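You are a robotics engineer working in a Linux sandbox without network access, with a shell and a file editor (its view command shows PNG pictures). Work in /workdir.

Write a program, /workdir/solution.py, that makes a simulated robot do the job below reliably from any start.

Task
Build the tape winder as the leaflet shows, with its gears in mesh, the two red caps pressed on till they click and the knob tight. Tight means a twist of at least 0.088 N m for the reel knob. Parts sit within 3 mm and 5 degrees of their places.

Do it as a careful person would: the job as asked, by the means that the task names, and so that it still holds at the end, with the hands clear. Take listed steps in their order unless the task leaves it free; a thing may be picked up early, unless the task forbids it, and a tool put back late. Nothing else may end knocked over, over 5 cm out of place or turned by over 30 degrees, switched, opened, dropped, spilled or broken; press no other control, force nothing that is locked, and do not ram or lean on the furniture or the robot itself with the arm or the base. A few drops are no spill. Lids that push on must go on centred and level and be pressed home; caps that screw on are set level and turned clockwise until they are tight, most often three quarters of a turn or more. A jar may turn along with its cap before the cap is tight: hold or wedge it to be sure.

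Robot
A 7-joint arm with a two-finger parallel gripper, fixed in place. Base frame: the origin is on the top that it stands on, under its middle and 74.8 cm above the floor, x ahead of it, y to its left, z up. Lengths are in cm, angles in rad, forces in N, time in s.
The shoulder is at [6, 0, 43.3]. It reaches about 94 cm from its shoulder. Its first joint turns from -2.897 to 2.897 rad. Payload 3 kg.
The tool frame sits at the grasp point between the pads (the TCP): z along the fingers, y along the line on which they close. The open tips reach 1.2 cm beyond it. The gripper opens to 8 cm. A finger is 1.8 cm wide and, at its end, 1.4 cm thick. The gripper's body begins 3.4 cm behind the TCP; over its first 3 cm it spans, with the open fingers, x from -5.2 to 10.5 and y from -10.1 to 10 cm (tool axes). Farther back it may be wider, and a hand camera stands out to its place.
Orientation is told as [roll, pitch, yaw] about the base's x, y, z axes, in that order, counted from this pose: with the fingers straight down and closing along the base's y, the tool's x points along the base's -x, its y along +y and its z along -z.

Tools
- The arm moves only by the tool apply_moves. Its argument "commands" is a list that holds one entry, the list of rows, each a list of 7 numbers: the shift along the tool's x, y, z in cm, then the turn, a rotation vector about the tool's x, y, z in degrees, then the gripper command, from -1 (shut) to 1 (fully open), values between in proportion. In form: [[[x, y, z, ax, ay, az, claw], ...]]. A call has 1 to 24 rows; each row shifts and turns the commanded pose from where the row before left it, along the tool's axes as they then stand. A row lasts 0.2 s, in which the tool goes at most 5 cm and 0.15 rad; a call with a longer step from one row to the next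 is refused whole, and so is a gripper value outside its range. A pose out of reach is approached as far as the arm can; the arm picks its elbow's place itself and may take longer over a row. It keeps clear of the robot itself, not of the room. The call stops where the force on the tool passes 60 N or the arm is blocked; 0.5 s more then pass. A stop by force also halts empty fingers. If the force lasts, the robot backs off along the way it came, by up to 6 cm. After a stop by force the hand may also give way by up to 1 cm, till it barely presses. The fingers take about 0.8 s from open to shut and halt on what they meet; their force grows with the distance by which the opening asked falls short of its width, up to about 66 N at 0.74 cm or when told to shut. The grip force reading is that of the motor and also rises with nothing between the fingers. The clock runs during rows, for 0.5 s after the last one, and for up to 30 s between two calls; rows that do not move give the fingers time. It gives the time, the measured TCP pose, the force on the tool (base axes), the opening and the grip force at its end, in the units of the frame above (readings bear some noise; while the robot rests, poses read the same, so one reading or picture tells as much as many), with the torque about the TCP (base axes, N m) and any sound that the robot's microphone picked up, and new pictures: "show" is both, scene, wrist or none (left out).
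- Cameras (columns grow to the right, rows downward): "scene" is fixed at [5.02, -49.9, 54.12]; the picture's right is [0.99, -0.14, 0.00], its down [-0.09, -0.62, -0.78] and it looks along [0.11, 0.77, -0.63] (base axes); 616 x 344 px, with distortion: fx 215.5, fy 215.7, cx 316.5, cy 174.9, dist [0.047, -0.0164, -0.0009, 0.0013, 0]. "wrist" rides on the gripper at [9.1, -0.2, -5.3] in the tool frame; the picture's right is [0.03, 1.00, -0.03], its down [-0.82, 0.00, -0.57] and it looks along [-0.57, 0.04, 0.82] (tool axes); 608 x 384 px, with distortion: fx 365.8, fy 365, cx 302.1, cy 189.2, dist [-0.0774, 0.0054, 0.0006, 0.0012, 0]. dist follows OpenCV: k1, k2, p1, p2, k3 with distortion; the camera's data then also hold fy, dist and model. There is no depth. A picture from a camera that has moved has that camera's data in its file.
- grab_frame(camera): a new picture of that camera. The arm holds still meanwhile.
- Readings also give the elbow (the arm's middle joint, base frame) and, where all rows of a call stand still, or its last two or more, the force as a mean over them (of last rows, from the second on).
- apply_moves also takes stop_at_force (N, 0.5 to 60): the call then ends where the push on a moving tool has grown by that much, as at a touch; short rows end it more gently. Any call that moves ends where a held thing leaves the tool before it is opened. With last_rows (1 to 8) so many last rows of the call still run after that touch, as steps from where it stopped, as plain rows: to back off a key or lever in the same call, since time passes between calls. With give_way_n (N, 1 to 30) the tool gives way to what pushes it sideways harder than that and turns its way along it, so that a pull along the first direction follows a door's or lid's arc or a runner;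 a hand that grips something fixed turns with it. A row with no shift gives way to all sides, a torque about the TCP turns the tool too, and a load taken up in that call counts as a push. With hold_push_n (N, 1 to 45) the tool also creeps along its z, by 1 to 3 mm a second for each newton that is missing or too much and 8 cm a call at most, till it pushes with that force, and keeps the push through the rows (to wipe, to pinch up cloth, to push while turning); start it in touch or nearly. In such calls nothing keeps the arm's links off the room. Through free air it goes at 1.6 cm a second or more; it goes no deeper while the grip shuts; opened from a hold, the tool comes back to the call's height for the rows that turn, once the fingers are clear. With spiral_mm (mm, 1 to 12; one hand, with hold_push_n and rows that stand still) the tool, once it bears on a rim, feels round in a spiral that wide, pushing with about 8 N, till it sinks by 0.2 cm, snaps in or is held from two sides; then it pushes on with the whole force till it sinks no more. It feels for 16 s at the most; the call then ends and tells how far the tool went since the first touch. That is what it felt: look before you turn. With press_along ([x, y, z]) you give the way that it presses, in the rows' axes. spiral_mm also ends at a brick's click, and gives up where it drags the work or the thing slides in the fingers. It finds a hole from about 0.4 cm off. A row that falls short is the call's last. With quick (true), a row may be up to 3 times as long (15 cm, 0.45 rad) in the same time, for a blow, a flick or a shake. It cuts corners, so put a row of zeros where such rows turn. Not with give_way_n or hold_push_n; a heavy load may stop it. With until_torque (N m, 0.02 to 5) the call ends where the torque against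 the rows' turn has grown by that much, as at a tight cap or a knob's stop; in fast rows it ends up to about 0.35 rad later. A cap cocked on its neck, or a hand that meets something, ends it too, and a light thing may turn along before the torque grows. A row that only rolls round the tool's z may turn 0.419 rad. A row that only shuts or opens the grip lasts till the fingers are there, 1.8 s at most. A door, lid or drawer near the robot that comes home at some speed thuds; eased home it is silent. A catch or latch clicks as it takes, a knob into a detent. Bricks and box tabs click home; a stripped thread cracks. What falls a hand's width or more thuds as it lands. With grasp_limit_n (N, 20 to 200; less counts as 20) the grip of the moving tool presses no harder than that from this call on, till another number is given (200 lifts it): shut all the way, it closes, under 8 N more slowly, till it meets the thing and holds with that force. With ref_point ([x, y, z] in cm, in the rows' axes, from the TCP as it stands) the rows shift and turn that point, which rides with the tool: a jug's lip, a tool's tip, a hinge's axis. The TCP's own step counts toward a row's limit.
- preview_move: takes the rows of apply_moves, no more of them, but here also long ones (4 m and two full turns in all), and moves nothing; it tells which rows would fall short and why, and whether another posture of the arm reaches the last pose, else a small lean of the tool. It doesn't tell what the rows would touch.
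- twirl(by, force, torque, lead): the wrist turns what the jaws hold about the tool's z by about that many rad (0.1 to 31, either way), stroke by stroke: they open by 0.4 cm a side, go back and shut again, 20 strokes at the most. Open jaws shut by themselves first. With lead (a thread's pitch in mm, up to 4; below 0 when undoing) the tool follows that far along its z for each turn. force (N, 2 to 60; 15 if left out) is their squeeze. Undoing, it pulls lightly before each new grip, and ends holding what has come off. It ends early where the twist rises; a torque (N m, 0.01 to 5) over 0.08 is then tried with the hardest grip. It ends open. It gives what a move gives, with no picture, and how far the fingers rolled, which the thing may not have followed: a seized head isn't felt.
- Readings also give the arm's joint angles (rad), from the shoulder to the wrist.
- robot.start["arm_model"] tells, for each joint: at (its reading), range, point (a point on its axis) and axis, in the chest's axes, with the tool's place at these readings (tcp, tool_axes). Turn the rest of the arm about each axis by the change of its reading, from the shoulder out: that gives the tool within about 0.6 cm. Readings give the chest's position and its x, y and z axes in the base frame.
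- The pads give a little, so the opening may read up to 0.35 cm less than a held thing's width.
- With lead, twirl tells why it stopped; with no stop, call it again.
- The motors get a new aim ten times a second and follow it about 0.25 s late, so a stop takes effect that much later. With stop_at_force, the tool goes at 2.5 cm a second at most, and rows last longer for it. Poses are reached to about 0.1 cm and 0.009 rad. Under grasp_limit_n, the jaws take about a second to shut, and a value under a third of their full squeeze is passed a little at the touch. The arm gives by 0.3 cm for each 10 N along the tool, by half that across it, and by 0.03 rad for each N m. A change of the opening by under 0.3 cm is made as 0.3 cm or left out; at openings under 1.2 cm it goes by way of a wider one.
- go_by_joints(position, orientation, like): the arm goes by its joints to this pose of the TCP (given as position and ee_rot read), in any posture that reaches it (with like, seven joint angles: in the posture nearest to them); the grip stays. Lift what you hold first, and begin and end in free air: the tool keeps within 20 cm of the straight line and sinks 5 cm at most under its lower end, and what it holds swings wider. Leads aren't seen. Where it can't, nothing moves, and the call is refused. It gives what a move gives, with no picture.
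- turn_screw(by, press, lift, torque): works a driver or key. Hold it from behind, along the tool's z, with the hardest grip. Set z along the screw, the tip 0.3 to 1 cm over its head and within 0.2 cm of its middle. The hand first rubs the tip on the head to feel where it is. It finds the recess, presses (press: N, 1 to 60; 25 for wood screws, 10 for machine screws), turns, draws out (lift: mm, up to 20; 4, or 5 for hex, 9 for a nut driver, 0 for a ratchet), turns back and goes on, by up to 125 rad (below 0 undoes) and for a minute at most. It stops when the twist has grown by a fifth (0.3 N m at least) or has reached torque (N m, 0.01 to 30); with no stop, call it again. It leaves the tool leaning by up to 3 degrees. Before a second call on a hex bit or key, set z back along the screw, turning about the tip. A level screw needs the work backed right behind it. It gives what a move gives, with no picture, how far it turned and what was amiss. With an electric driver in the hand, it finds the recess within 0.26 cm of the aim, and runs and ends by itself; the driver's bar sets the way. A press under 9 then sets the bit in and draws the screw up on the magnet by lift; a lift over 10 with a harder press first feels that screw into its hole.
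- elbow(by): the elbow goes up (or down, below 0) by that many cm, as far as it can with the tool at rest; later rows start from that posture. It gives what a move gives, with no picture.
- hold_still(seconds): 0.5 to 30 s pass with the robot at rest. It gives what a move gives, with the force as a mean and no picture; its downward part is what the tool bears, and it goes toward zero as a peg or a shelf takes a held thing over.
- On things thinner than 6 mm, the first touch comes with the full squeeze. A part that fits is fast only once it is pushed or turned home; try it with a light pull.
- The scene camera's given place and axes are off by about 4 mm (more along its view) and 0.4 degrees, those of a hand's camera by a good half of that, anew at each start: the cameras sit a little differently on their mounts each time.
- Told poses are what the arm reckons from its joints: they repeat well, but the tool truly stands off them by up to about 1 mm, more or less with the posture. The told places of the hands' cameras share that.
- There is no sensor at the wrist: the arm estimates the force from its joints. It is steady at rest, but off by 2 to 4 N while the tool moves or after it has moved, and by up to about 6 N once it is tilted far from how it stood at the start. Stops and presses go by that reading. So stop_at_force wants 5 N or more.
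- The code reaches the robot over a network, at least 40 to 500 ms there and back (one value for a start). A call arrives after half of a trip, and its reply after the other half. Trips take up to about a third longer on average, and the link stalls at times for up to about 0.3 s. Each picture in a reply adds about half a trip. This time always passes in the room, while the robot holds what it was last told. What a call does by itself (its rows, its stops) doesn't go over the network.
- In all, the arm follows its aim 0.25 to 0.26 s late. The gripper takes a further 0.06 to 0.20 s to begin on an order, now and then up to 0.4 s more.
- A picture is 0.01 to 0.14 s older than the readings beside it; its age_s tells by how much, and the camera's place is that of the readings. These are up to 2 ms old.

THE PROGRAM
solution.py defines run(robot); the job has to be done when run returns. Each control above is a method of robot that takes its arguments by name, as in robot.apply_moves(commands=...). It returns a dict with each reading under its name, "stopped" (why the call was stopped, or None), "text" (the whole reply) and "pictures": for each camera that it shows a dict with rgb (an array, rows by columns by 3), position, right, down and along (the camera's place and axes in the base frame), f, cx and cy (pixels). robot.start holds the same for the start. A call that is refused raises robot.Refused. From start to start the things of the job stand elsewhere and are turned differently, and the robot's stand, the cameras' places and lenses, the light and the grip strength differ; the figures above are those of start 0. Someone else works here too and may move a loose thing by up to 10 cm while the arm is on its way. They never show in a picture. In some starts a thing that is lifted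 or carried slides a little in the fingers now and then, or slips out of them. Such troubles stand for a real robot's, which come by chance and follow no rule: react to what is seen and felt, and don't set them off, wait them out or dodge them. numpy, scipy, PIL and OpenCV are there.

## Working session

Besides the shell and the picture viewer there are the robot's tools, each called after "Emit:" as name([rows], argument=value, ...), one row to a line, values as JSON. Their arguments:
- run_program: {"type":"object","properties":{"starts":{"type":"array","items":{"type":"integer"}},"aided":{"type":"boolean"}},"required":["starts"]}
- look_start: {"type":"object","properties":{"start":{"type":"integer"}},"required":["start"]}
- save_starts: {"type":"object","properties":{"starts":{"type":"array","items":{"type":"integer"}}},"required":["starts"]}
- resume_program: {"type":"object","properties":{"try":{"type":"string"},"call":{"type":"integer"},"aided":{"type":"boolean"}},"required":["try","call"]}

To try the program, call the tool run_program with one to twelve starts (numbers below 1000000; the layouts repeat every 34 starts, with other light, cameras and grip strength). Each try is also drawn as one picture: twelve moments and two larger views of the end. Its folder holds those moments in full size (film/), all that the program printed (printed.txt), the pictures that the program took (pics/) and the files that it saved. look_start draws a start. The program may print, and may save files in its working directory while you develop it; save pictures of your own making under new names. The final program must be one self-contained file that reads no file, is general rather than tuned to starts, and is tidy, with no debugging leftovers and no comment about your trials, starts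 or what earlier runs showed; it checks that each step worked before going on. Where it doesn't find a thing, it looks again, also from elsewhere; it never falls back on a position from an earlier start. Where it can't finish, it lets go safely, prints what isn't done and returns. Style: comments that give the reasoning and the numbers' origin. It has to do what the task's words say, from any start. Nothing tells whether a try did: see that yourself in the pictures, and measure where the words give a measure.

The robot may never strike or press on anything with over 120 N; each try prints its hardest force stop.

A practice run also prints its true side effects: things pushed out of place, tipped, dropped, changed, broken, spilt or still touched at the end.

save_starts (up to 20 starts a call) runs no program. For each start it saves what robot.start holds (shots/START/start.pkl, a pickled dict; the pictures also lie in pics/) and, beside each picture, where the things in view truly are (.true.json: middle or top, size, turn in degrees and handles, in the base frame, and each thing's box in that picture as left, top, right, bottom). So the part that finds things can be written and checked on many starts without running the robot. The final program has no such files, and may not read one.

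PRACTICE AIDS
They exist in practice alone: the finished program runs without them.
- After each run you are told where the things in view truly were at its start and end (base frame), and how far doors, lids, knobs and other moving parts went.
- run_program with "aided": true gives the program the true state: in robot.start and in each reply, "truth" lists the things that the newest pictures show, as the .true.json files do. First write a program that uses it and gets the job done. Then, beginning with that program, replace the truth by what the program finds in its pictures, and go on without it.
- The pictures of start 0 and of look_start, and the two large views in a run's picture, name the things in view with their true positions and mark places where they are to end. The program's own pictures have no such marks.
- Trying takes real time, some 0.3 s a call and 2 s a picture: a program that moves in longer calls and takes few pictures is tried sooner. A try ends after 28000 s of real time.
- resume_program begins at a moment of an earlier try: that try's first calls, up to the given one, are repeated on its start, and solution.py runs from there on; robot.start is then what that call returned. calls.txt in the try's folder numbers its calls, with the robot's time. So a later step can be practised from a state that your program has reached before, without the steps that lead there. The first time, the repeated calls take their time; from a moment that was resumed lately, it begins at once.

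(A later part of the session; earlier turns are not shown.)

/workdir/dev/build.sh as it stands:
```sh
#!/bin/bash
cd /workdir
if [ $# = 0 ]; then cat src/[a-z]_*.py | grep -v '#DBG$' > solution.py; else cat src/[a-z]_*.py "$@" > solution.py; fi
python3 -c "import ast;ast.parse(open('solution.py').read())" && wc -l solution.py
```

```bash
cd /workdir && cat src/f_*.py src/g_*.py
```

```text
# ---------------------------------------------------------------------------------------------
# Keeping clear of things
# ---------------------------------------------------------------------------------------------

# The hand's body in the tool's frame: 20 cm long, slimmer toward the fingers, with a block on its back.
HAND_BOXES = np.array([[[-2.2, -10.3, -5.4], [2.2, 10.3, -3.4]], [[-3.2, -10.4, -12.6], [3.2, 10.4, -5.4]],
                       [[-5.3, -3.0, -9.0], [-2.2, 3.0, -3.9]]])
# The robot's own mounting plate, the turntable under it, the arm's foot and the mast, in its frame.
STAND_BOXES = np.array([[[-20, -13.3, 7], [14.8, 24, 10.2]], [[-12, -12, -1], [12, 12, 7]],
                        [[-10, -7.5, 10], [13, 7.5, 24]], [[-19, 12, 10], [-12, 19, 100]]])
# In the base's frame, with some cm to spare: the wall shelves over the back of the bench, and the
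# bench beyond the board's far end, where other things lie.
FURNITURE_BOXES = np.array([[[-90, 15, 58], [90, 60, 130]], [[39.5, -25, -1], [80, 25, 5.5]]])
LEAFLET_LEAN = 0.55             # it leans back so far on its prop
SWIVELS = (0.15, 0.7, -0.4)     # the elbow is best a little on the side away from the shelves


def box_gaps(points, boxes):
    """Distance from each point to the nearest of the boxes; below zero inside one."""
    nearest = np.full(points.shape[:-1], np.inf)
    for low, high in boxes:
        beyond = np.maximum(low - points, points - high)
        nearest = np.minimum(nearest, norm(np.maximum(beyond, 0)) + np.minimum(beyond.max(-1), 0))
    return nearest


def box_points(boxes, spacing):
    grids = [np.meshgrid(*[np.linspace(a, b, int((b - a) / spacing) + 2) for a, b in zip(*box)]) for box in boxes]
    return np.vstack([np.reshape(grid, (3, -1)).T for grid in grids])


class Room:
    """What is known to stand round the arm."""

    def __init__(self, arm, base):
        self.arm, self.base = arm, base
        self.bench = base.pose      # the frame of the bench's fittings: where the base first stood
        # Until they are measured, the board is taken to be everywhere and the leaflet to run along
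        # all of its back edge.
        self.board = np.array([[-60, -40, -BOARD_THICKNESS], [60, 40, 0]], float)
        self.leaflet, self.leaflet_width = Pose(p=(0, 11, -BOARD_THICKNESS)), 76.0
        self.loose = []         # (kind, thing) of the parts that lie about
        self.mounted = {}       # step: thing
        self.held = None        # the thing between the fingers, in the tool's frame
        x, y, z = arm.camera.p
        self.body = np.vstack([HAND_BOXES, [[[x - 1.6, y - 2.4, z - 3.0], [x + 2.4, y + 2.4, z + 1.0]],
                                            [[2, y - 1.5, z - 5.0], [x, y + 1.5, z - 0.3]]]])

    @property
    def winder(self):
        return [self.base, *self.mounted.values()]

    @property
    def things(self):
        return self.winder + [thing for _, thing in self.loose]

    @property
    def floors(self):
        """The bench, the board and the base's plate, each as a frame and a box in it."""
        return [(self.bench, np.array([[-90, -30, -9], [90, 60, -BOARD_THICKNESS]])), (self.bench, self.board),
                (self.base.pose, np.array([[-10, -4.5, 0], [10, 4.5, PLATE_TOP]]) * self.base.scale)]

    def move_base(self, pose):
        """Notes where the base now stands, with all that is on it."""
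        move = pose @ self.base.pose.inv()
        self.base = self.base.at(pose)
        self.mounted = {step: thing.at(move @ thing.pose) for step, thing in self.mounted.items()}

    def floor_gaps(self, points):
        return np.min([box_gaps(frame.into(points), [box]) for frame, box in self.floors], 0)

    def floor_under(self, points, margin=0.0):
        """The height of what lies under the points, or within the margin beside them."""
        heights = self.bench.p[2] - BOARD_THICKNESS
        for frame, box in self.floors:
            over = box_gaps(frame.into(points)[..., :2], [box[:, :2]]) < margin
            heights = np.where(over, self.bench.p[2] + box[1, 2], heights)
        return heights

    def wall_gaps(self, points):
        """Distance of points from the furniture, the leaflet and the robot's stand."""
        local = self.bench.into(points)
        x, y, z = np.moveaxis(self.leaflet.into(local), -1, 0)
        leaflet = np.max([abs(x) - self.leaflet_width / 2, z - 29,
                          z * np.sin(LEAFLET_LEAN) - y * np.cos(LEAFLET_LEAN)], 0)
        return np.min([box_gaps(local, FURNITURE_BOXES), box_gaps(points, STAND_BOXES), leaflet], 0)

    def hand_gaps(self, poses, opening, held=None, target=None):
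        """For each tool pose: how far the fingers and what they hold stay from all things but their
        target, how far from the floors, and how far the rest of the hand stays from anything."""
        R, p = np.array([q.R for q in poses]), np.array([q.p for q in poses])

        def gaps(boxes, points, things):
            cloud = np.vstack([thing.cloud for thing in things])
            cloud = cloud[norm(cloud[:, None] - p).min(1) < norm(points).max() + 2]
            points = points @ R.transpose(0, 2, 1) + p[:, None]
            return (np.c_[box_gaps((cloud - p[:, None]) @ R, boxes), self.wall_gaps(points)].min(1),
                    self.floor_gaps(points).min(1))

        fingers = finger_boxes(opening)
        points, body = box_points(fingers, 0.6), box_points(self.body, 2.5)
        if held:
            fingers = np.vstack([fingers, [[held.cloud.min(0), held.cloud.max(0)]]])
            points = np.vstack([points, held.cloud[::3]])
        # Round the shoulder the arm itself is a post of 12 cm radius.
        around = body @ R.transpose(0, 2, 1) + p[:, None] - SHOULDER
        trunk = norm(around - around[..., 2:].clip(-18, 3) * Z).min(1) - 12
        return np.array([*gaps(fingers, points, [thing for thing in self.things if thing is not target]),
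                         np.min([*gaps(self.body, body, self.things), trunk], 0)])

    def arm_gaps(self, joints):
        """For each posture, how far the links stay from everything. They are taken as balls."""
        points, axes, R, p = self.arm.linkage.forward(joints)
        elbow, wrist, back = points[:, 3], points[:, 4], -R[:, :, 2]
        balls = [(p + 15 * back, 5), (p + 21 * back, 5), (p + 26 * back, 4.5), (wrist, 6),
                 ((2 * wrist + elbow) / 3, 7), ((wrist + 2 * elbow) / 3, 8), (points[:, 2], 7),
                 (elbow + 5 * axes[:, 3], 7), (elbow - 5 * axes[:, 3], 7)]
        middles, radii = np.stack([b[0] for b in balls], 1), np.array([b[1] for b in balls])
        return (np.minimum(self.wall_gaps(middles), self.floor_gaps(middles) - 2) - radii).min(1)

    def reachable(self, poses, margin=1):
        """Yields the number and the clearest posture of each pose that has one, in their order. For
        a pose near by the arm keeps its posture, and with it its small errors."""
        arm = self.arm
        for first in range(0, len(poses), 40):
            kept, reached = arm.linkage.postures(poses[first:first + 40], near=arm.joints)
            postures, merits = [kept], [8 * (reached & (abs(kept - arm.joints).max(1) < 0.6) & (self.arm_gaps(kept) > margin + 1))]
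            for swivel in SWIVELS:
                joints, reached = arm.linkage.postures(poses[first:first + 40], swivel)
                postures.append(joints)
                merits.append(np.minimum(self.arm_gaps(joints), 7) * reached)     # more is no better
            for k, best in enumerate(np.argmax(merits, 0)):
                if merits[best][k] > margin:
                    yield first + k, postures[best][k]

    def outline(self):
        """The outermost points of the hand and of what it holds, in the tool's frame."""
        corners = box_points(np.vstack([finger_boxes(self.arm.opening), self.body]), 30)
        return np.vstack([corners, self.held.cloud]) if self.held else corners

    def raised(self, pose, height):
        """The pose, lifted till nothing hangs lower than that over the board."""
        return pose.shifted(Z * max(0, self.bench.p[2] + height - pose.out(self.outline())[:, 2].min()))

    def swing_is_clear(self, start, end):
        """Whether the straight way between two postures is free. Parts can be moved unseen, so it
        also has to pass over the tallest of them (4.4 cm), wherever that may stand."""
        joints = np.linspace(start, end, int(abs(end - start).max() / 0.04) + 3)
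        _, _, R, p = self.arm.linkage.forward(joints)
        lowest = (self.outline() @ R[:, 2].T + p[:, 2]).min() - self.bench.p[2]
        links = self.arm_gaps(joints)
        if lowest < 4.9 or links.min() < min(0.5, links[0], links[-1]) - 0.5:
            return False
        hand = np.min(self.hand_gaps([Pose(*q) for q in zip(R, p)], self.arm.opening, self.held), 0)
        return hand.min() > np.clip(hand[0] - 0.1, 0.3, 0.9)

    def way_up(self, pose, joints, height, drifts):
        """A pose at that height to which the hand can rise, and its posture, or nothing. Where it is
        cramped it also has to drift toward the middle of its reach, or away from the leaflet."""
        outward = (pose.p - SHOULDER) * [1, 1, 0]
        for drift, toward in itertools.product(drifts, (unit(outward) * np.sign(50 - norm(outward)), -self.bench.R[:, 1])):
            top = self.raised(pose, height).shifted(drift * toward)
            way = [pose.toward(top, share) for share in np.linspace(0, 1, 5 + drift)]
            postures, reached = self.arm.linkage.postures(way, near=joints)
            fingers, _, body = self.hand_gaps(way, self.arm.opening, self.held)
            gaps = np.array([body, self.arm_gaps(postures), fingers if drift else body])
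            if reached[1:].all() and (gaps.min(1) > np.minimum(0.3, gaps[:, 0] - 0.1)).all() and gaps[2, 0] * drift >= 0:
                return top, postures[-1]
        return None, None

    def hop(self, goal, joints):
        """Goes up and over to above the goal, as low as is clear: a part that slips then doesn't
        fall far. Tells whether there is such a way."""
        arm = self.arm
        for drifts, height in itertools.product(((0, 3, 6, 9), (9, 6, 0)), (5.5, 7.5, 10, 13, 18)):
            here, start = self.way_up(arm.aim, arm.joints, height, drifts)
            there, end = self.way_up(self.raised(goal, 5.5), joints, height, drifts)
            if here and there and self.swing_is_clear(start, end):
                short = abs(end - start).max() < 0.3        # then the straight line is the same way
                try:
                    if arm.glide(here) and (arm.glide(there) if short else arm.swing(there, end)):
                        return True
                except arm.robot.Refused:       # close to its own stand the robot plans no ways
                    continue
                raise Trouble("it slipped out of the fingers" if self.held and not arm.grips
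                              else "the arm was stopped on its way")
        return False

    def travel(self, goal, joints):
        """Goes to the goal, if need be by way of the free air before the base. Tells whether there
        is a way."""
        arm = self.arm
        if not self.hop(goal, joints):
            midway = [Pose(tool_axes(0, 0, self.base.pose.yaw + spin), self.bench.out([0, -12, 20]))
                      for spin in (0.8, 0)]
            if not any(self.hop(midway[k], q) and self.hop(goal, joints) for k, q in self.reachable(midway)):
                return False
        if not (arm.glide(self.raised(goal, 5.5)) and arm.glide(goal, CREEP, stop_at_force=10)):
            arm.glide(arm.aim.shifted(2 * Z))
            raise Trouble("the hand met something on its way down")
        return True

    def go_to_first(self, poses, margin=1.2):
        """Goes to the first of the poses that is clear and in reach."""
        gaps = np.min(self.hand_gaps(poses, self.arm.opening, self.held), 0)
        clear = np.flatnonzero(gaps > margin)
        for elbow_room in (3.5, 1):
            for k, joints in itertools.islice(self.reachable([poses[k] for k in clear], elbow_room), 0, 12, 4):
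                if self.travel(poses[clear[k]], joints):
                    return
        raise Trouble("the hand can't get there")

    def look_at(self, target, distance, yaw, slant, margin=1.5):
        """A picture of the target from about that far, looking toward `yaw` and `slant` off the
        vertical, or from as near to that as the room allows."""
        camera = self.arm.camera
        ahead = np.arccos(camera.R[2, 2])       # the camera's slant when the fingers point down
        changes = sorted(itertools.product(np.radians(range(-180, 180, 20)), (0, -0.25, 0.25, -0.5, 0.5), (0, 4, 9)),
                         key=lambda c: abs(c[0]) + 2 * abs(c[1]) + c[2] / 8)
        poses = []
        for swung, slanted, farther in changes:
            R = tool_axes(0, ahead - slant - slanted, yaw + swung)
            poses.append(Pose(R, target - R @ camera.out([0, 0, distance + farther])))
        self.go_to_first(poses, margin)
        return self.arm.look()


# ---------------------------------------------------------------------------------------------
# The loose parts
# ---------------------------------------------------------------------------------------------

def in_sight(view, points):
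    return (view.framed(view.project(points)) & ~behind_fingers(view, points)
            & ~lines_cross(points, view.camera.p, STAND_BOXES))


def best_views(views, spot, count=3):
    """The views that show a spot whole and from nearest."""
    around = spot + 2 * np.vstack([np.eye(3), -np.eye(3)[:2]])

    def demerit(view):
        return 100 * (~in_sight(view, around)).sum() + norm(view.camera.p - spot)

    views = sorted(views, key=demerit)[:count]
    return [view for view in views if demerit(view) < demerit(views[0]) + 60]


class Finder:
    """Finds and measures the loose parts."""

    def __init__(self, room, board_colour):
        self.room, self.board_colour = room, board_colour
        self.dice = np.random.default_rng(0)

    def layers(self, kind, views):
        """The views' likeness to the kind's colour, less that of the mounted parts."""
        layers = []
        for view in views:
            layer = likeness(view, kind.colour, self.board_colour).copy()
            for thing in self.room.mounted.values():
                inside = thing.silhouette(view)
                if layer[inside].sum() > 0.5 * inside.sum():
                    layer[inside] = 0
            layers.append(layer)
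        return layers

    def features(self, kind, views):
        edges = [edge_bearings(view.image) for view in views]
        return [np.float32(np.dstack([e.real, e.imag, layer])) for e, layer in zip(edges, self.layers(kind, views))]

    def rating(self, kind, thing, views):
        """How well a thing is borne out: the share of its edges that show, and its colour. A vivid
        one has to show and then counts too; black and white can get lost in gleams and shadows. A scrap
        at a picture's border counts for nothing, nor does a place where no part can be."""
        room = self.room
        if (max(in_sight(view, thing.cloud).mean() for view in views) < 0.7
                or room.wall_gaps(thing.cloud).min() < 0 or room.floor_gaps(thing.cloud).min() < -0.7):
            return 0
        edges = support(thing, views, room.winder)
        patch = np.mean([(patch_weights(thing, view) * likeness(view, kind.colour, self.board_colour)).sum()
                         for view in views])
        return (edges + 0.06) * (patch > 0.4) if kind.colour in HUES else edges * (patch > 0.1 or edges > SURE)

    def spots(self, kind, views, heights):
        """The places with a patch of the kind's colour and size, so high over what is under them.
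        The likeliest come first."""
        room, cell, layers = self.room, 0.4, self.layers(kind, views)
        size, found = kind.shape.radius / cell, []
        for height in heights:
            points = room.bench.out(grid(np.arange(-44, 46, cell), np.arange(-26, 24, cell), 0))
            points[..., 2] = room.floor_under(points) + height
            like = plan(views, layers, points, room.mounted.values())[0][..., 0]
            score = cv2.GaussianBlur(like, (0, 0), 0.5 * size) - 1.3 * cv2.GaussianBlur(like, (0, 0), 1.3 * size)
            peaks = (score == cv2.dilate(score, np.ones((7, 7)))) & (score > 0.05) & (room.wall_gaps(points) > 1)
            if height > 2:      # so high up a part can only lie on the winder
                peaks &= (abs(room.base.local(points)) < [12, 6.5, 12]).all(-1)
            found += zip(score[peaks], points[peaks])
        spots = []
        for _, spot in sorted(found, key=lambda t: -t[0]):
            if (all(norm((spot - other)[:2]) > 1.5 for other in spots) and self.is_vacant(spot)
                    and any(in_sight(view, spot[None]) for view in views)):
                spots.append(spot)
        return spots

    def best_fit(self, kind, views, tries, play):
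        """Fits the best of the scored tries. Gives the highest rating and its thing."""
        others = self.room.winder
        fits = [fit(thing, views, play, FINE, others) for _, thing in sorted(tries, key=lambda t: -t[0])[:4]]
        rating, thing = max(((self.rating(kind, thing, views), thing) for thing in fits), key=lambda t: t[0])

        def merit(face):
            # A cap or the knob on its head differs only by the edge of its hole, so each edge counts.
            if kind.two_faced:
                return face.pose.R[2, 2]
            return sum((matches(face, view, others) - CONVINCING).sum() for view in views)

        return rating, max(thing, thing.flipped(), key=merit)

    def standing(self, kind, views, spot):
        """The rating and the likeliest pose of such a part that stands near the spot."""
        room, features = self.room, self.features(kind, views)
        # Near an edge it may stand on either level, or tilted from the one to the other.
        around = ring(kind.shape.radius + 0.8, 0)[:, :3]
        floors = room.floor_under(spot + around)
        downhill = np.cross(unit((floors - floors.mean()) @ around), Z)
        tilts = (0, 0.2, 0.4) if np.ptp(floors) > 0.1 else (0,)
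        steps = np.arange(-0.8 - kind.shape.radius / 2, 0.8 + kind.shape.radius / 2, 0.06)
        shifts = np.vstack([grid(steps, steps, z).reshape(-1, 3)
                            for z in np.arange(floors.min(), floors.max() + 0.1, BOARD_THICKNESS / 3)])
        tries = []
        for tilt, spin in itertools.product(tilts, kind.spins):
            thing = Thing(kind.shape, Pose(turn(tilt * downhill) @ turn(Z * spin)), room.base.scale)
            thing.pose.p += [*(spot - thing.middle)[:2], -thing.cloud[:, 2].min()]
            tries.append(slide(thing, views, features, shifts, room.winder))
        lean = 0.15 if len(tilts) > 1 else 0.01
        return self.best_fit(kind, views, tries, (0.3, 0.3, 0.05 + lean, lean, lean, 0.2))

    def lying(self, kind, views, spot, hints=()):
        """The same for a part that may lie any way up and on anything: of many attitudes, the best
        are varied by ever less."""
        room, features = self.room, self.features(kind, views)
        steps = np.arange(-1.3, 1.3, 0.1)
        shifts = np.vstack([grid(steps, steps, z).reshape(-1, 3) for z in steps[::2]])
        part = Thing(kind.shape, Pose(), room.base.scale)
        attitudes = [*Rotation.random(150, self.dice).as_matrix(), *turn(np.outer(np.arange(0, 6.3, 0.4), Z))]
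        things, tries = [*hints, *(part.around(spot, R) for R in attitudes)], []
        for spread in (0.3, 0.2, 0.12, 0.07, 0):
            tries += [slide(thing, views, features, shifts, room.winder) for thing in things]
            tries = sorted(tries, key=lambda t: -t[0])[:10]
            things = [thing.around(thing.middle, turn(self.dice.normal(0, spread, 3)) @ thing.pose.R)
                      for _, thing in tries * 6]
        rating, thing = self.best_fit(kind, views, tries, [0.3] * 6)
        # With so much freedom more edges match by chance, above all in a single view.
        return rating * (0.88 if len(views) > 1 else 0.75), thing

    def on_spindle(self, step, views):
        """The same for the step's part if it is somewhere on its spindle."""
        base, kind = self.room.base, step.kind
        features, steps = self.features(kind, views), np.linspace(-0.3, 0.3, 11)
        shifts = np.vstack([grid(steps, steps, z).reshape(-1, 3) for z in steps])
        things = [Thing(kind.shape, Pose(turn(Z * spin), base.place([*step.pin, height])), base.scale)
                  for height in np.arange(step.seat, PIN_TOPS[step.pin], 0.6) for spin in kind.spins]
        tries = [slide(thing, views, features, shifts, self.room.winder) for thing in things]
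        return self.best_fit(kind, views, tries, (0.1, 0.1, 0.2, 0.08, 0.08, 0.2))

    def measure(self, step, views, expected):
        """The rating and the pose of the step's part, which should be about as expected."""
        on_pin = norm(self.room.base.local(expected.pose.p)[:2] - step.pin) < 1
        upright = self.on_spindle(step, views) if on_pin else self.standing(step.kind, views, expected.middle)
        if upright[0] > SURE:
            return upright
        lying = self.lying(step.kind, views, expected.middle, [expected])
        return lying if lying[0] > 1.05 * upright[0] else upright

    def sightings(self, kind, views, thorough):
        """Yields ratings and poses of what may be such a part, the likeliest first."""
        room, due = self.room, STEPS[len(self.room.mounted)]
        for spot in self.spots(kind, views, [0.8])[:6]:
            yield self.standing(kind, best_views(views, spot), spot)
        if thorough and kind is due.kind:
            yield self.on_spindle(due, best_views(views, room.base.place([*due.pin, due.seat])))
        if thorough:
            for spot in self.spots(kind, views, np.arange(0.8, 7.5, 1.1))[:8 if kind is due.kind else 3]:
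                yield self.lying(kind, best_views(views, spot), spot)

    def take_stock(self, views):
        """Lists all the parts that lie about: first those that stand, the plainest before the
        fainter, then the rest. The part that is due is the one that may have fallen. The knob
        comes last of all, as the coil's core and the crank's hub look like it."""
        room = self.room
        room.loose, needed = [], [step.kind for step in STEPS[len(room.mounted):]]
        searches = itertools.product(((False, SURE), (False, CONVINCING), (True, CONVINCING)), needed)
        for (thorough, enough), kind in sorted(searches, key=lambda search: search[1] is KNOB):
            if (sum(known is kind for known, _ in room.loose) == needed.count(kind)
                    or kind is needed[0] and enough < SURE and not thorough):
                continue
            best = None
            for rating, thing in self.sightings(kind, views, thorough):
                if rating > enough and self.is_vacant(thing.middle):
                    enough, best = rating, thing
                if enough > SURE:
                    break
            if best:
                room.loose.append((kind, best))
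                log("  stock", "THOROUGH" * thorough, kind.name, enough, best.middle, np.degrees(best.pose.tilt))  #DBG

    def is_vacant(self, spot):
        """Whether no other part is known to be there."""
        room = self.room
        return (all(norm((thing.cloud - spot)[:, :2]).min() > 0.7 and norm(thing.middle - spot) > 1.2
                    for _, thing in room.loose)
                and all(norm(thing.middle - spot) > 0.6 for thing in room.mounted.values()))
```

```bash
cd /workdir && sed -n 1,270p src/h_*.py
```

```text
# ---------------------------------------------------------------------------------------------
# The job
# ---------------------------------------------------------------------------------------------

TOUCH = 7           # N; the force reading is off by up to 4 N while the arm moves
GRIP = 40           # N; ample for these light, solid parts
TWIST = 0.2         # N m; the task's 0.088, and 0.1 by which the reading strays
OVERVIEW = ((0, 2), (-17, 2), (-17, -12), (2, -12), (21, -12), (21, 2))     # in the base's frame
# Till they are fastened, the caps stop so far short on their snap bead and the knob on its thread.
SHORT = {CAP: 0.42, KNOB: 1.1}
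PITCHES = (0, 0.2, -0.2, 0.4, -0.35, 0.6, 0.8)      # beyond these the camera or the block meets the bench


@dataclass
class Grasp:
    tool: Pose
    width: float
    detour: float       # how far it is from the grasp for mounting; 0 for that one
    opening: float = 0
    before: Pose = None     # from where the fingers go in along their length
    joints: np.ndarray = None


def grasps(kind, part, board_yaw):
    """Yields the grasps on a part: the fingers along its axis, or pitched as the hand can be. For a
    part close to a step, they also close along the board's edges and beside the pads' middle."""
    for number, grip in enumerate(kind.grips):
        for bearing in np.radians(grip.flats or range(0, 360, 15)) + (board_yaw - part.pose.yaw) * (not grip.flats):
            up = Z @ part.pose.R @ tool_axes(0, 0, bearing - np.pi / 2)
            plumb = np.arctan2(up[0], -up[2])       # the fingers' pitch when they lie along the axis
            if abs(up[1]) > (0.45 if part.pose.tilt < 0.6 else 0.14):
                continue
            leans = [0] * int(abs(plumb) < 0.8) + [wrap(pitch - plumb) for pitch in PITCHES]
            for lean, aside in itertools.product(leans, (0, 0.4, -0.4) if grip.width < 2.3 and grip.tips < 1 else (0,)):
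                height = grip.tips * part.scale + max(TIP * np.cos(lean) + 0.9 * abs(np.sin(lean)), -0.3)
                at = [*np.multiply(grip.at, part.scale), height] + aside * turn(Z * bearing) @ Y
                yield Grasp(part.pose @ Pose(tool_axes(0, lean, bearing - np.pi / 2), at), grip.width * part.scale,
                            abs(lean) + abs(aside) / 2 + 0.4 * number)


class Builder:
    def __init__(self, robot):
        self.robot, self.arm = robot, Arm(robot)
        self.room = self.finder = None
        self.surveys = 0
        self.chosen, self.failed = None, []     # tool poses: of the newest grasp, and of those that came to nothing

    # Getting to know the bench

    def find_base(self):
        """Finds the base, calibrates the hand camera on it and measures what is round it."""
        arm = self.arm
        room = self.room = Room(arm, Thing(BASE, spot_base(View(self.robot.start["pictures"]["scene"])), 1.0))
        _, back, height = room.bench.into(arm.pose.p)
        if back > 0:        # out from between the leaflet and the shelves
            arm.glide(Pose(arm.aim.R, room.bench.out([0, -2, height])))
        for _ in range(3):
            views = self.overview()
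            for spin, slant in ((150, 0.5), (90, 0.8), (60, 0.2), (0, 0.6), (-20, 0.1), (-80, 0.5)):
                views.append(room.look_at(room.bench.out(3 * Z), 21, room.bench.yaw + np.radians(spin), slant, 2))
            base = calibrate(room.base, views)
            log("base", base.pose.p, np.degrees(base.pose.yaw), base.scale, support(base, views))  #DBG
            if support(base, views) > CONVINCING:
                break
            arm.mount = Pose()
            room.base = room.base.at(spot_base(views[0], room.bench.yaw, board_share=0.2))
            room.bench = room.base.pose
        else:
            raise Trouble("the winder's base is nowhere to be seen")
        room.base, room.bench = base, Pose(turn(Z * base.pose.yaw), base.pose.p)
        room.board, board_colour = measure_board(views, room.bench)
        clarity, *leaflet = measure_leaflet(views, room.bench)
        if clarity > 0.15:
            room.leaflet, room.leaflet_width = leaflet
        log("leaflet", clarity, leaflet[0].p, leaflet[1])  #DBG
        self.finder = Finder(room, board_colour)
        self.finder.take_stock(views)

    def survey(self):
        """Looks over the whole bench again."""
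        views = self.overview()
        self.measure_base(views)
        self.finder.take_stock(views)

    def overview(self):
        """Pictures of the whole bench, from somewhat other places each time."""
        room = self.room
        swung, farther = ((0, 0), (-0.7, 3), (0.5, 6))[self.surveys % 3]
        self.surveys += 1
        self.arm.jaws(8)
        return [room.look_at(room.bench.out([u, v, 0]), 30 + farther, room.bench.yaw + np.pi / 2 + swung, 0.35, 3)
                for u, v in OVERVIEW]

    def side_look(self):
        """A picture from about above the fingers' place, but not from deeper in the cramped room
        by the robot's stand. The hand is only shifted, not turned: what is measured from such a
        pair of pictures holds for the camera wherever that truly sits."""
        here = self.arm.aim
        ahead = unit(np.cross(here.R[:, 1], Z))
        poses = [here.shifted(x * ahead + y * np.cross(Z, ahead) + rise * Z)
                 for x, y in ((4.5, 0), (3.5, 3.5), (3.5, -3.5), (0, 5), (0, -5), (-4, 0)) for rise in (0, 2, 4, 6)]
        self.room.go_to_first(sorted(poses, key=lambda pose: -min(norm((pose.p - SHOULDER)[:2]), 22)))
        return self.arm.look()

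    # Taking a part

    def choose_grasp(self, kind, part, liked):
        """The clear grasp that is most like the tool axes `liked`. One from which the part can go
        straight on to its spindle comes first."""
        room, ranked = self.room, []
        for width, options in itertools.groupby(grasps(kind, part, room.bench.yaw), lambda grasp: grasp.width):
            options = list(options)
            for spare in (1.4, 0.6):
                # Where the fingertips would meet the floor, the part is taken nearer to their ends.
                tips = box_points(finger_boxes(width + spare), 0.6)
                lifts = [max(0, 0.13 - (q[:, 2] - room.floor_under(q, 0.25)).min())
                         for q in (grasp.tool.out(tips) for grasp in options)]
                tools = [grasp.tool.shifted(Z * lift) for grasp, lift in zip(options, lifts)]
                gaps = room.hand_gaps(tools, width + spare, target=part).T
                for grasp, tool, lift, (fingers, _, body) in zip(options, tools, lifts, gaps):
                    own = box_gaps(tool.into(part.cloud), finger_boxes(width + 0.5)).min()
                    if fingers > 0.1 and body > 0.3 and own > 0 and lift < 0.45:
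                        detour = grasp.detour + lift * (lift > 0.2)
                        cost = (20 * detour + 4 * bool(detour) + 10 * lift + tool.angle_to(Pose(liked))
                                - spare - 3 * min(fingers, 0.6) - 2 * min(body, 1.6)
                                + 3 * sum(norm(tool.p - old.p) < 1 and tool.angle_to(old) < 0.3 for old in self.failed))
                        ranked.append((cost, Grasp(tool, width, detour, width + spare)))
        ranked = [grasp for _, grasp in sorted(ranked, key=lambda t: t[0])]
        for k, joints in room.reachable([grasp.tool for grasp in ranked]):
            tool = ranked[k].tool
            before = tool @ Pose(p=Z * (tool.into(part.cloud)[:, 2].min() - TIP - 1.0))
            way = [tool, *(before.toward(room.raised(before, 5.5), share) for share in (0, 0.5, 1))]
            postures, reached = self.arm.linkage.postures(way, near=joints)
            fingers, _, body = room.hand_gaps(way, ranked[k].opening, target=part)
            if reached.all() and min(*fingers, *body, body[-1] - 1, *room.arm_gaps(postures) - 0.5) > 0.1:
                self.chosen = tool
                return replace(ranked[k], before=before, joints=joints)
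        raise Trouble("the fingers can't get at it")

    def approach(self, step):
        """Goes over a loose part for the step and measures it. Gives the part and a grasp on it."""
        arm, room, kind = self.arm, self.room, step.kind
        if all(known is not kind for known, _ in room.loose):
            self.survey()
        parts = [thing for known, thing in room.loose if known is kind]
        if not parts:
            raise Trouble("it is nowhere to be seen")
        part = min(parts, key=lambda thing: norm(thing.middle - room.base.middle))
        number, outward = room.loose.index((kind, part)), part.middle - SHOULDER
        grasp = self.choose_grasp(kind, part, tool_axes(0, 0, np.arctan2(outward[1], outward[0]) + 0.3))
        for _ in range(3):
            arm.jaws(grasp.opening)
            if not room.travel(room.raised(grasp.before, 5.5), grasp.joints):
                raise Trouble("there is no free way to it")
            views = [arm.look(), self.side_look()]
            expected = part
            rating, part = self.finder.measure(step, views, expected)
            log("  close", rating, part.middle, part.middle - expected.middle, np.degrees(part.pose.tilt), "detour", grasp.detour); show(views, [part], room.winder)  #DBG
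            if rating < (FAIR if norm(part.middle - expected.middle) < 0.3 else CONVINCING):
                raise Trouble("it no longer lies where it was seen")
            room.loose[number] = kind, part
            grasp = self.choose_grasp(kind, part, arm.aim.R)
            if grasp.tool.angle_to(arm.aim) < 0.3:
                break
        return part, grasp

    def take(self, kind, part, grasp):
        """Shuts the fingers on the part."""
        arm, room = self.arm, self.room
        back = -grasp.tool.R[:, 2]
        arm.jaws(grasp.opening)
        if not (room.travel(grasp.before, grasp.joints)
                and arm.ease(grasp.tool.shifted(0.5 * back), CREEP, stop_at_force=TOUCH)):
            raise Trouble("the fingers didn't get down round it")
        if not arm.ease(grasp.tool, 1, stop_at_force=TOUCH):
            arm.glide(arm.aim.shifted(0.1 * back))
        if kind is COIL:
            self.close_gently(grasp.width)
        else:
            arm.jaws(0, grasp_limit_n=GRIP)
        log("  grip", grasp.tool.into(arm.pose.p), arm.opening - grasp.width, arm.reply["gripper_force"])  #DBG
        if abs(arm.opening + 0.05 - grasp.width) > 0.35:
            raise Trouble("the fingers didn't close on it")
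        room.loose.remove((kind, part))
        middle = arm.pose.into(grasp.tool.p)
        room.held = part.at((arm.pose.inv() @ part.pose).shifted(-Y * middle[1]))     # the pads centre it

    def close_gently(self, width):
        """Closes the fingers till they first bear: the coil is soft, and a millimetre more warps it.
        The jaws make no small moves, so each try is a fresh one."""
        arm = self.arm
        for opening in width + np.arange(0.06, -0.25, -0.03):
            arm.jaws(width + 0.6, grasp_limit_n=200)
            arm.jaws(opening)
            log("  gently", opening - width, arm.opening - width, arm.reply["gripper_force"])  #DBG
            if arm.grips or arm.opening < width - 0.07:
                return

    def put_down(self, kind):
        """Stands the held part on a free spot of the board, where it is easy to take. If the hand
        can't pitch so far, the part is let go as near to upright as it gets, and tips the rest."""
        arm, room = self.arm, self.room
        spots = room.bench.out(grid(np.arange(-24, 25, 2), np.arange(-14, 4, 2), 0)).reshape(-1, 3)
        cloud = np.vstack([thing.cloud for thing in room.things])
        free = norm((spots[:, None] - cloud)[..., :2]).min(1) * (room.floor_gaps(spots + Z) > 0.9)
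        merit = (np.minimum(free, 7) - 0.03 * norm(spots - arm.pose.p)
                 - 0.3 * np.maximum(abs(norm((spots - SHOULDER)[:, :2]) - 50) - 14, 0))
        upright = np.arctan2(room.held.pose.R[0, 2], -room.held.pose.R[2, 2])
        points, poses = np.vstack([room.held.cloud, box_points(finger_boxes(arm.opening), 3)]), []
        for pitch in dict.fromkeys(np.clip(upright, -0.5 * limit, limit) for limit in (1.0, 0.85, 0.7, 0.5, 0)):
            choice = [Pose(R, spot - R @ room.held.middle * [1, 1, 0] + Z * (0.5 - (points @ R[2]).min()))
                      for spot in spots[np.argsort(-merit)[:12:2]]
                      for R in (tool_axes(0, pitch, yaw) for yaw in np.radians(range(0, 360, 20)))]
            roomy = room.hand_gaps(choice, arm.opening)[2] > 0.9
            poses += sorted(itertools.compress(choice, roomy), key=arm.aim.angle_to)
        room.go_to_first(poses, 0.4)
        arm.glide(arm.aim.shifted(-0.6 * Z), 0.7, stop_at_force=TOUCH)
        part = self.let_go()
        log("  put down", part.middle, np.degrees(part.pose.tilt))  #DBG
        if part.pose.tilt < 0.7:
            part = part.around(part.middle, turn(Z * part.pose.yaw))
        room.loose.append((kind, part.at(part.pose.shifted(Z * (room.bench.p[2] - part.cloud[:, 2].min())))))

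    def let_go(self):
        """Opens the fingers a little and lifts them off. Gives the part as it was left."""
        arm, room = self.arm, self.room
        part = room.held and room.held.at(arm.pose @ room.held.pose)
        arm.jaws(arm.opening + 0.9)
        room.held = None
        arm.glide(arm.aim @ Pose(p=-2.5 * Z), 6)
        return part

    # Putting it on

    def seat(self, step):
        """Where the step's part is to be. Keyed parts and the idler go by how the gears stand."""
        base, spin = self.room.base, 0.0
        gears = [wrap(self.room.mounted[gear].pose.yaw - base.pose.yaw, np.pi / 2)
                 for gear in STEPS[:2] if gear in self.room.mounted]
        if step.kind is IDLER:
            # A gap has to face each neighbour's tooth, and turns against it by the ratio of their teeth.
            spin = (np.pi - np.angle(np.exp(20j * gears[0]) + np.exp(12j * gears[1]))) / 12
        elif step.kind in (CRANK, LOWER_FLANGE):
            spin = gears[step.kind is LOWER_FLANGE]
        return Pose(turn(Z * (base.pose.yaw + spin)), base.place([*step.pin, step.seat]))

    def tip_height(self, step):
        """How far the tip of the step's spindle stands over its seat."""
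        return (PIN_TOPS[step.pin] - step.seat) * self.room.base.scale

    def is_threaded(self, step, part):
        """Whether the part is upright with the spindle in its bore; the knob's thread catches at the
        very tip. Such a part is never lifted: it may bind, and take a gear or the base along."""
        x, y, z = self.seat(step).into(part.pose.p)
        return (np.hypot(x, y) < 0.5 and part.pose.tilt < 0.26
                and z < self.tip_height(step) + (0.4 if step.kind is KNOB else -0.2))

    def go_over(self, step):
        """Carries the part over its spindle. Gives by how much it is spun against its seat, which a
        part that looks the same again may be."""
        arm, room, kind = self.arm, self.room, step.kind
        seat, grip = self.seat(step), room.held.pose.inv()
        spins = np.radians(np.arange(0, 360, kind.period or 15))
        if not kind.period:
            spins = spins - np.arctan2(-grip.R[0, 1], grip.R[1, 1])
        spins = [Pose(turn(Z * spin)) for spin in spins]
        tools = [seat @ spin @ grip for spin in spins]
        fingers, _, body = room.hand_gaps(tools, arm.opening + 0.9)
        # Across the row of spindles the hand has the most room.
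        liked = Pose(tool_axes(0, 0, room.base.pose.yaw + 0.05))
```

```bash
cd /workdir && sed -n 271,520p src/h_*.py
```

```text
        costs = [liked.angle_to(tool) for tool in tools] - 8 * np.minimum(fingers, 0.5) - 8 * np.minimum(body, 0.2)
        order = [k for k in np.argsort(costs) if fingers[k] > -0.1 and body[k] > -0.3]
        log("  mount gaps", fingers[costs.argmin()], body[costs.argmin()], liked.angle_to(tools[costs.argmin()]))  #DBG
        for k, joints in room.reachable([tools[k] for k in order]):
            if room.travel(tools[order[k]].shifted(Z * (self.tip_height(step) + 1.2)), joints):
                return spins[order[k]]
        raise Trouble("it can't be brought to its spindle as it is held")

    def measure_held(self, view):
        """Finds how the part now sits between the fingers. It may have slid down or swung on the pads."""
        room, tool = self.room, view.tool
        expected, found = room.held.at(tool @ room.held.pose), []
        for down, swung in itertools.product((0, 0.35, 0.7), (0, 0.2, -0.2)):
            guess = room.held.at(tool @ Pose(turn(Y * swung), Z * down) @ room.held.pose)
            part = fit(guess, [view], (0.06, 0.1, 0.1, 0.005, 0.05, 0.05), (9,) + COARSE_TO_FINE, axes=tool.R)
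            found.append((support(part, [view]) - 0.03 * bool(down or swung), part))
        rating, part = max(found, key=lambda t: t[0])
        log("  held", rating, (part.middle - expected.middle) @ tool.R, np.degrees(turn_vector(part.pose.R @ expected.pose.R.T) @ tool.R), view.opening)  #DBG
        if rating < FAIR:
            raise Trouble("it has shifted too far between the fingers")
        room.held = part.at(tool.inv() @ part.pose)

    def measure_base(self, views):
        """Brings up to date where the base stands, as the camera sees it with the hand turned as it
        is, and how the gears are turned. The base is light, and a part that goes on can nudge it."""
        room = self.room
        last = Pose(turn(Z * room.base.pose.yaw), [*room.base.pose.p[:2], room.bench.p[2]])

        def guesses():
            yield last, (5,) + FINE
            for shift in (0 * Z, *ring(0.6, 0)[::4, :3]):
                yield last.shifted(shift), FAR_TO_FINE[2:]
            yield spot_base(views[0], last.yaw, board_share=0), FAR_TO_FINE

        found = []
        for pose, reaches in guesses():
            room.move_base(pose)
            base = fit(room.base, views, (0.3, 0.3, 0.06, 0.002, 0.002, 0.02), reaches, room.mounted.values())
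            room.move_base(base.pose)
            rating = support(base, views, room.mounted.values())
            found.append((rating * (rating > CONVINCING or norm(base.pose.p - last.p) < 0.5), base.pose))
            if rating > CONVINCING:
                break
        rating, pose = max(found, key=lambda t: t[0])
        log("  base", rating, len(found), pose.p - last.p, np.degrees(turn_vector(pose.R @ last.R.T)))  #DBG
        if rating < FAIR:
            room.move_base(last)
            raise Trouble("the base isn't where it stood")
        room.move_base(pose)
        for step in STEPS[:2]:
            if step in room.mounted:
                gear = room.mounted[step]
                others = [thing for thing in room.winder if thing is not gear]
                gear = gear.at(Pose(turn(Z * gear.pose.yaw), self.seat(step).p))
                gear = fit(gear, views, (0.03, 0.03, 0.03, 0.005, 0.005, 0.1), others=others)
                if support(gear, views, others) > FAIR:
                    room.mounted[step] = gear
                log("  gear", np.degrees(wrap(room.mounted[step].pose.yaw - pose.yaw, np.pi / 2)), support(room.mounted[step], views, others))  #DBG

    def lower(self, step, goal):
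        """Lowers the held part till its foot is at the goal. Where it catches on the way it is
        stirred, at first by little: once the spindle is in its bore, it drags the base along.
        A part that binds half way down drops home when the fingers let it go."""
        arm, room = self.arm, self.room
        tool = goal @ room.held.pose.inv()
        arm.ease(tool.shifted(-0.2 * Z), 0.75, stop_at_force=TOUCH)
        if step.kind is KNOB:       # on its thread it stands hardly lower than on the spindle's tip
            arm.stir(0.15, 0, TOUCH)
        for radius in (0.12, 0.2, 0.28, 0.36):
            log("  down", arm.pose.p - tool.p, arm.reply["wrist_force"], arm.opening, arm.reply["gripper_force"])  #DBG
            if arm.pose.p[2] - tool.p[2] < SHORT.get(step.kind, 0.3) or arm.opening < 0.6:
                break
            arm.stir(radius, 0.14 * bool(step.kind.period), TOUCH)
        if not self.is_threaded(step, room.held.at(arm.pose @ room.held.pose)):
            arm.glide(arm.aim.shifted(1.4 * Z), CREEP)
            raise Trouble("it doesn't go on its spindle")
        if step.kind in (CRANK, LOWER_FLANGE):      # with its gear it is turned straight, as in the leaflet
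            arm.roll(wrap(goal.yaw - room.base.pose.yaw, np.pi / 2), 0.03)

    def press_cap(self, goal):
        """Presses on the cap with the shut fingertips till it clicks."""
        arm = self.arm
        top = goal.p + Z * (CAP.shape.height * self.room.base.scale + TIP)
        arm.jaws(0)
        arm.ease(Pose(arm.aim.R, top + 0.8 * Z), 3)
        arm.ease(Pose(arm.aim.R, top - 0.3 * Z), 0.75, stop_at_force=TOUCH)
        # The arm yields 3 mm for each 10 N, and a push fit takes 42 N at the most.
        for _ in range(9):
            log("  press", arm.pose.p - top, arm.reply["wrist_force"], arm.sounds.split())  #DBG
            if "snap" in arm.sounds or abs(arm.reply["wrist_force"][2]) > 49:
                break
            arm.glide(arm.aim.shifted(-0.2 * Z), 0.5)
        arm.glide(Pose(arm.aim.R, top + 2 * Z), 4)
        if "snap" not in arm.sounds:
            raise Trouble("it didn't click")

    def screw_down(self):
        """Runs the held knob down its thread, which takes 35 rad at a pitch of 1 mm, and tightens it."""
        arm, room = self.arm, self.room
        foot, room.held = arm.pose.out(room.held.pose.p), None
        arm.jaws(arm.opening + 1.2)
        # The hand turns about its own axis, so that has to be the spindle's.
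        arm.ease(Pose(tool_axes(0, 0, np.arctan2(-arm.aim.R[0, 1], arm.aim.R[1, 1])), foot + Z * (TIP + 0.25)), 1)
        arm.roll(-2.6 - arm.joints[6])      # strokes from the wrist's middle would swing the elbow toward the shelves
        upright, wrist = arm.aim.R, arm.joints[6]
        for _ in range(7):
            arm.note(self.robot.twirl(by=9.5, force=20, torque=0.07, lead=1.0))
            arm.aim = arm.pose
            log("  twirl", arm.pose.p - foot - Z * TIP, np.degrees(arm.pose.tilt), arm.reply["fingers rolled"], arm.reply["stopped"])  #DBG
            bears = "twist" in str(arm.reply["stopped"])
            if arm.opening < 0.6 or arm.reply["stopped"] and not bears:
                raise Trouble("the fingers can't turn it on")
            arm.roll(wrist - arm.joints[6])
            arm.glide(Pose(upright, arm.aim.p))
            if bears and self.tighten():
                return
        raise Trouble("it doesn't get tight")

    def tighten(self):
        """Turns the knob a little on and tells whether it is tight. The pads slip at 0.4 N m, so the
        thread is safe, and the push keeps the light base from turning along. A new grip can turn the
        knob back by a degree or two, which is all its tightness, so this has to be the last one."""
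        arm = self.arm
        opening, twists = arm.opening, [0]
        arm.jaws(0, grasp_limit_n=GRIP)
        while len(twists) < 6 and min(twists[-2:]) < TWIST:
            arm.roll(0.08, 0.012, hold_push_n=12)
            twists.append(-arm.pose.R[:, 2] @ arm.reply["wrist_torque"])
            log("  tighten", twists[-1], arm.reply["wrist_force"], arm.opening, arm.reply["gripper_force"])  #DBG
        arm.glide(arm.aim @ Pose(p=-0.02 * Z))
        arm.jaws(opening)
        return min(twists[-2:]) >= TWIST

    def check(self, step, goal):
        """Sees that the part sits on its seat, and notes it as mounted."""
        room = self.room
        views = [self.arm.look(), self.side_look()]
        room.mounted[step] = Thing(step.kind.shape, goal, room.base.scale)
        try:
            self.measure_base(views)
        finally:
            part = room.mounted.pop(step)
        # It may also have been left on a gear's teeth or square, or on the flange's hub.
        fits = [fit(part.at(part.pose @ Pose(turn(Z * spin), rise * Z)), views, (0.05, 0.05, 0.3, 0.05, 0.05, 0.1),
                    others=room.winder) for spin in (0, 0.13, -0.13) for rise in (0, 0.5, 0.9, 1.4)]
        rating, part = max(((support(part, views, room.winder), part) for part in fits), key=lambda t: t[0])
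        log("  check", rating, self.seat(step).into(part.pose.p), np.degrees(part.pose.tilt)); show(views, [part], room.winder)  #DBG
        # The crank droops by 5 degrees till it has its cap.
        if rating > FAIR and abs(self.seat(step).into(part.pose.p)).max() < 0.3 and part.pose.tilt < 0.13:
            room.mounted[step] = part
        elif step.kind in SHORT:        # its click or its twist has shown that it is fast
            room.mounted[step] = part.at(self.seat(step))
        else:
            raise Trouble("it doesn't sit on its seat")

    def line_up(self, step):
        """Brings the held part close over the tip of its spindle. Gives the pose in which it is to sit."""
        arm, room = self.arm, self.room
        spin = self.go_over(step)
        above, posture = arm.aim, arm.joints
        views = [self.side_look()]
        if not room.travel(above, posture):
            raise Trouble("there is no free way to its spindle")
        views.append(arm.look())
        self.measure_held(views[1])
        for view in views:
            view.held = room.held.at(view.tool @ room.held.pose)
        self.measure_base(views)
        show(views[:1], [room.base], room.winder); show(views[1:], [room.base, views[1].held], room.winder)  #DBG
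        goal = self.seat(step) @ spin
        tool = (goal @ room.held.pose.inv()).shifted(Z * self.tip_height(step))
        arm.glide(tool.shifted(0.8 * Z), 1, stop_at_force=TOUCH)
        for rise in (0.5, 0.2):
            arm.ease(tool.shifted(rise * Z), 0.75, stop_at_force=TOUCH)
        log("  over", arm.pose.p - tool.p)  #DBG
        return goal

    def fetch(self, step):
        """Gets the step's part into the fingers and in line with its spindle, wherever and however it
        lies. Gives the pose in which it is to sit."""
        kind = step.kind
        for _ in range(5):
            part, grasp = self.approach(step)
            self.take(kind, part, grasp)
            if self.is_threaded(step, part):
                seat = self.seat(step)
                amiss = wrap(part.pose.yaw - seat.yaw, np.radians(min(kind.period, 90) or 1e-3))
                return Pose(turn(Z * (part.pose.yaw - amiss)), seat.p)
            if not self.arm.glide(grasp.before, 6):
                raise Trouble("it slipped out of the fingers")
            if not grasp.detour:
                return self.line_up(step)
            self.put_down(kind)
        raise Trouble("it can't be stood up")

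    def mount(self, step):
        """Does one step of the leaflet."""
        goal = self.fetch(step)
        self.lower(step, goal)
        if step.kind is KNOB:
            self.screw_down()
        self.let_go()
        if step.kind is CAP:
            self.press_cap(goal)
        self.check(step, goal)

    def free_hand(self, kind):
        """Gets the hand empty and clear, wherever it is."""
        arm, room = self.arm, self.room
        if room.held and arm.opening > 0.6:
            try:
                self.put_down(kind)
                return
            except Trouble:     # then it is set down right here
                arm.glide(arm.aim.shifted(-Z * (arm.aim.p[2] - room.bench.p[2]) * arm.grips), 1, stop_at_force=TOUCH)
        self.let_go()

    def do(self, step):
        """Does the step, with a fresh look at the whole bench after each mishap. Tells whether it is done."""
        self.arm.sounds, self.failed = "", []
        for attempt in range(9):
            log(step.kind.name); checkpoint(self)  #DBG
            try:
                if attempt:
                    self.survey()
                self.mount(step)
                return True
            except Trouble as trouble:
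                print(f"{step.kind.name}: {trouble}")
                log("TROUBLE", trouble, self.arm.opening)  #DBG
                self.failed += [self.chosen] if self.chosen else []
                self.free_hand(step.kind)
        return False

    def build(self):
        """Gives the steps that are left undone."""
        try:
            self.find_base()
        except Trouble as trouble:
            print(trouble)
            return STEPS
        undone = list(itertools.dropwhile(self.do, STEPS))
        self.arm.glide(self.room.raised(self.arm.aim, 18))
        return undone


def run(robot):
    undone = Builder(robot).build()
    print("Not mounted: " + ", ".join(step.kind.name for step in undone) if undone else "The winder is built.")
```

```bash
cd /workdir && dev/build.sh dev/debug.py && cat dev/lg && cat dev/t21.py
```

```text
1815 solution.py
#!/bin/bash
# lg run from to
awk -v a=${2:-0} -v b=${3:-9999} '{n=substr($1,2)+0; if (substr($1,1,1)!="[") n=last; last=n; if (n>=a && n<=b) print}' /workdir/runs/$1/log.txt | grep "^\[" | grep -v -e stock | uniq | sed -e 's/time_s.*//' | cut -c1-${W:-200}
from lib import *
import os
for run in sorted(r for r in os.listdir('/workdir/runs') if r.startswith(sys.argv[1])):
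    s=state(run); arm,room=kin(int(run.split('start')[1])); arm.linkage=Linkage(s['start']); room.bench=Pose(*s['bench']); room.leaflet,room.leaflet_width,room.board=Pose(*s['leaflet']),s['lw'],s['board']
    T=trace(run); g=room.arm_gaps(np.array([t[3] for t in T])); first=min([k for k,t in enumerate(T) if t[1]=='twirl']+[len(T)-1])
    k=g[:first].argmin(); F=np.array([norm(np.array(t[4]['wrist_force'])) for t in T])
    print(run,'min gap %.1f at'%g[k],T[k][0],T[k][2].p,T[k][3],'twirl %.1f'%g[first:].min(),'maxF %.0f'%F.max())
```

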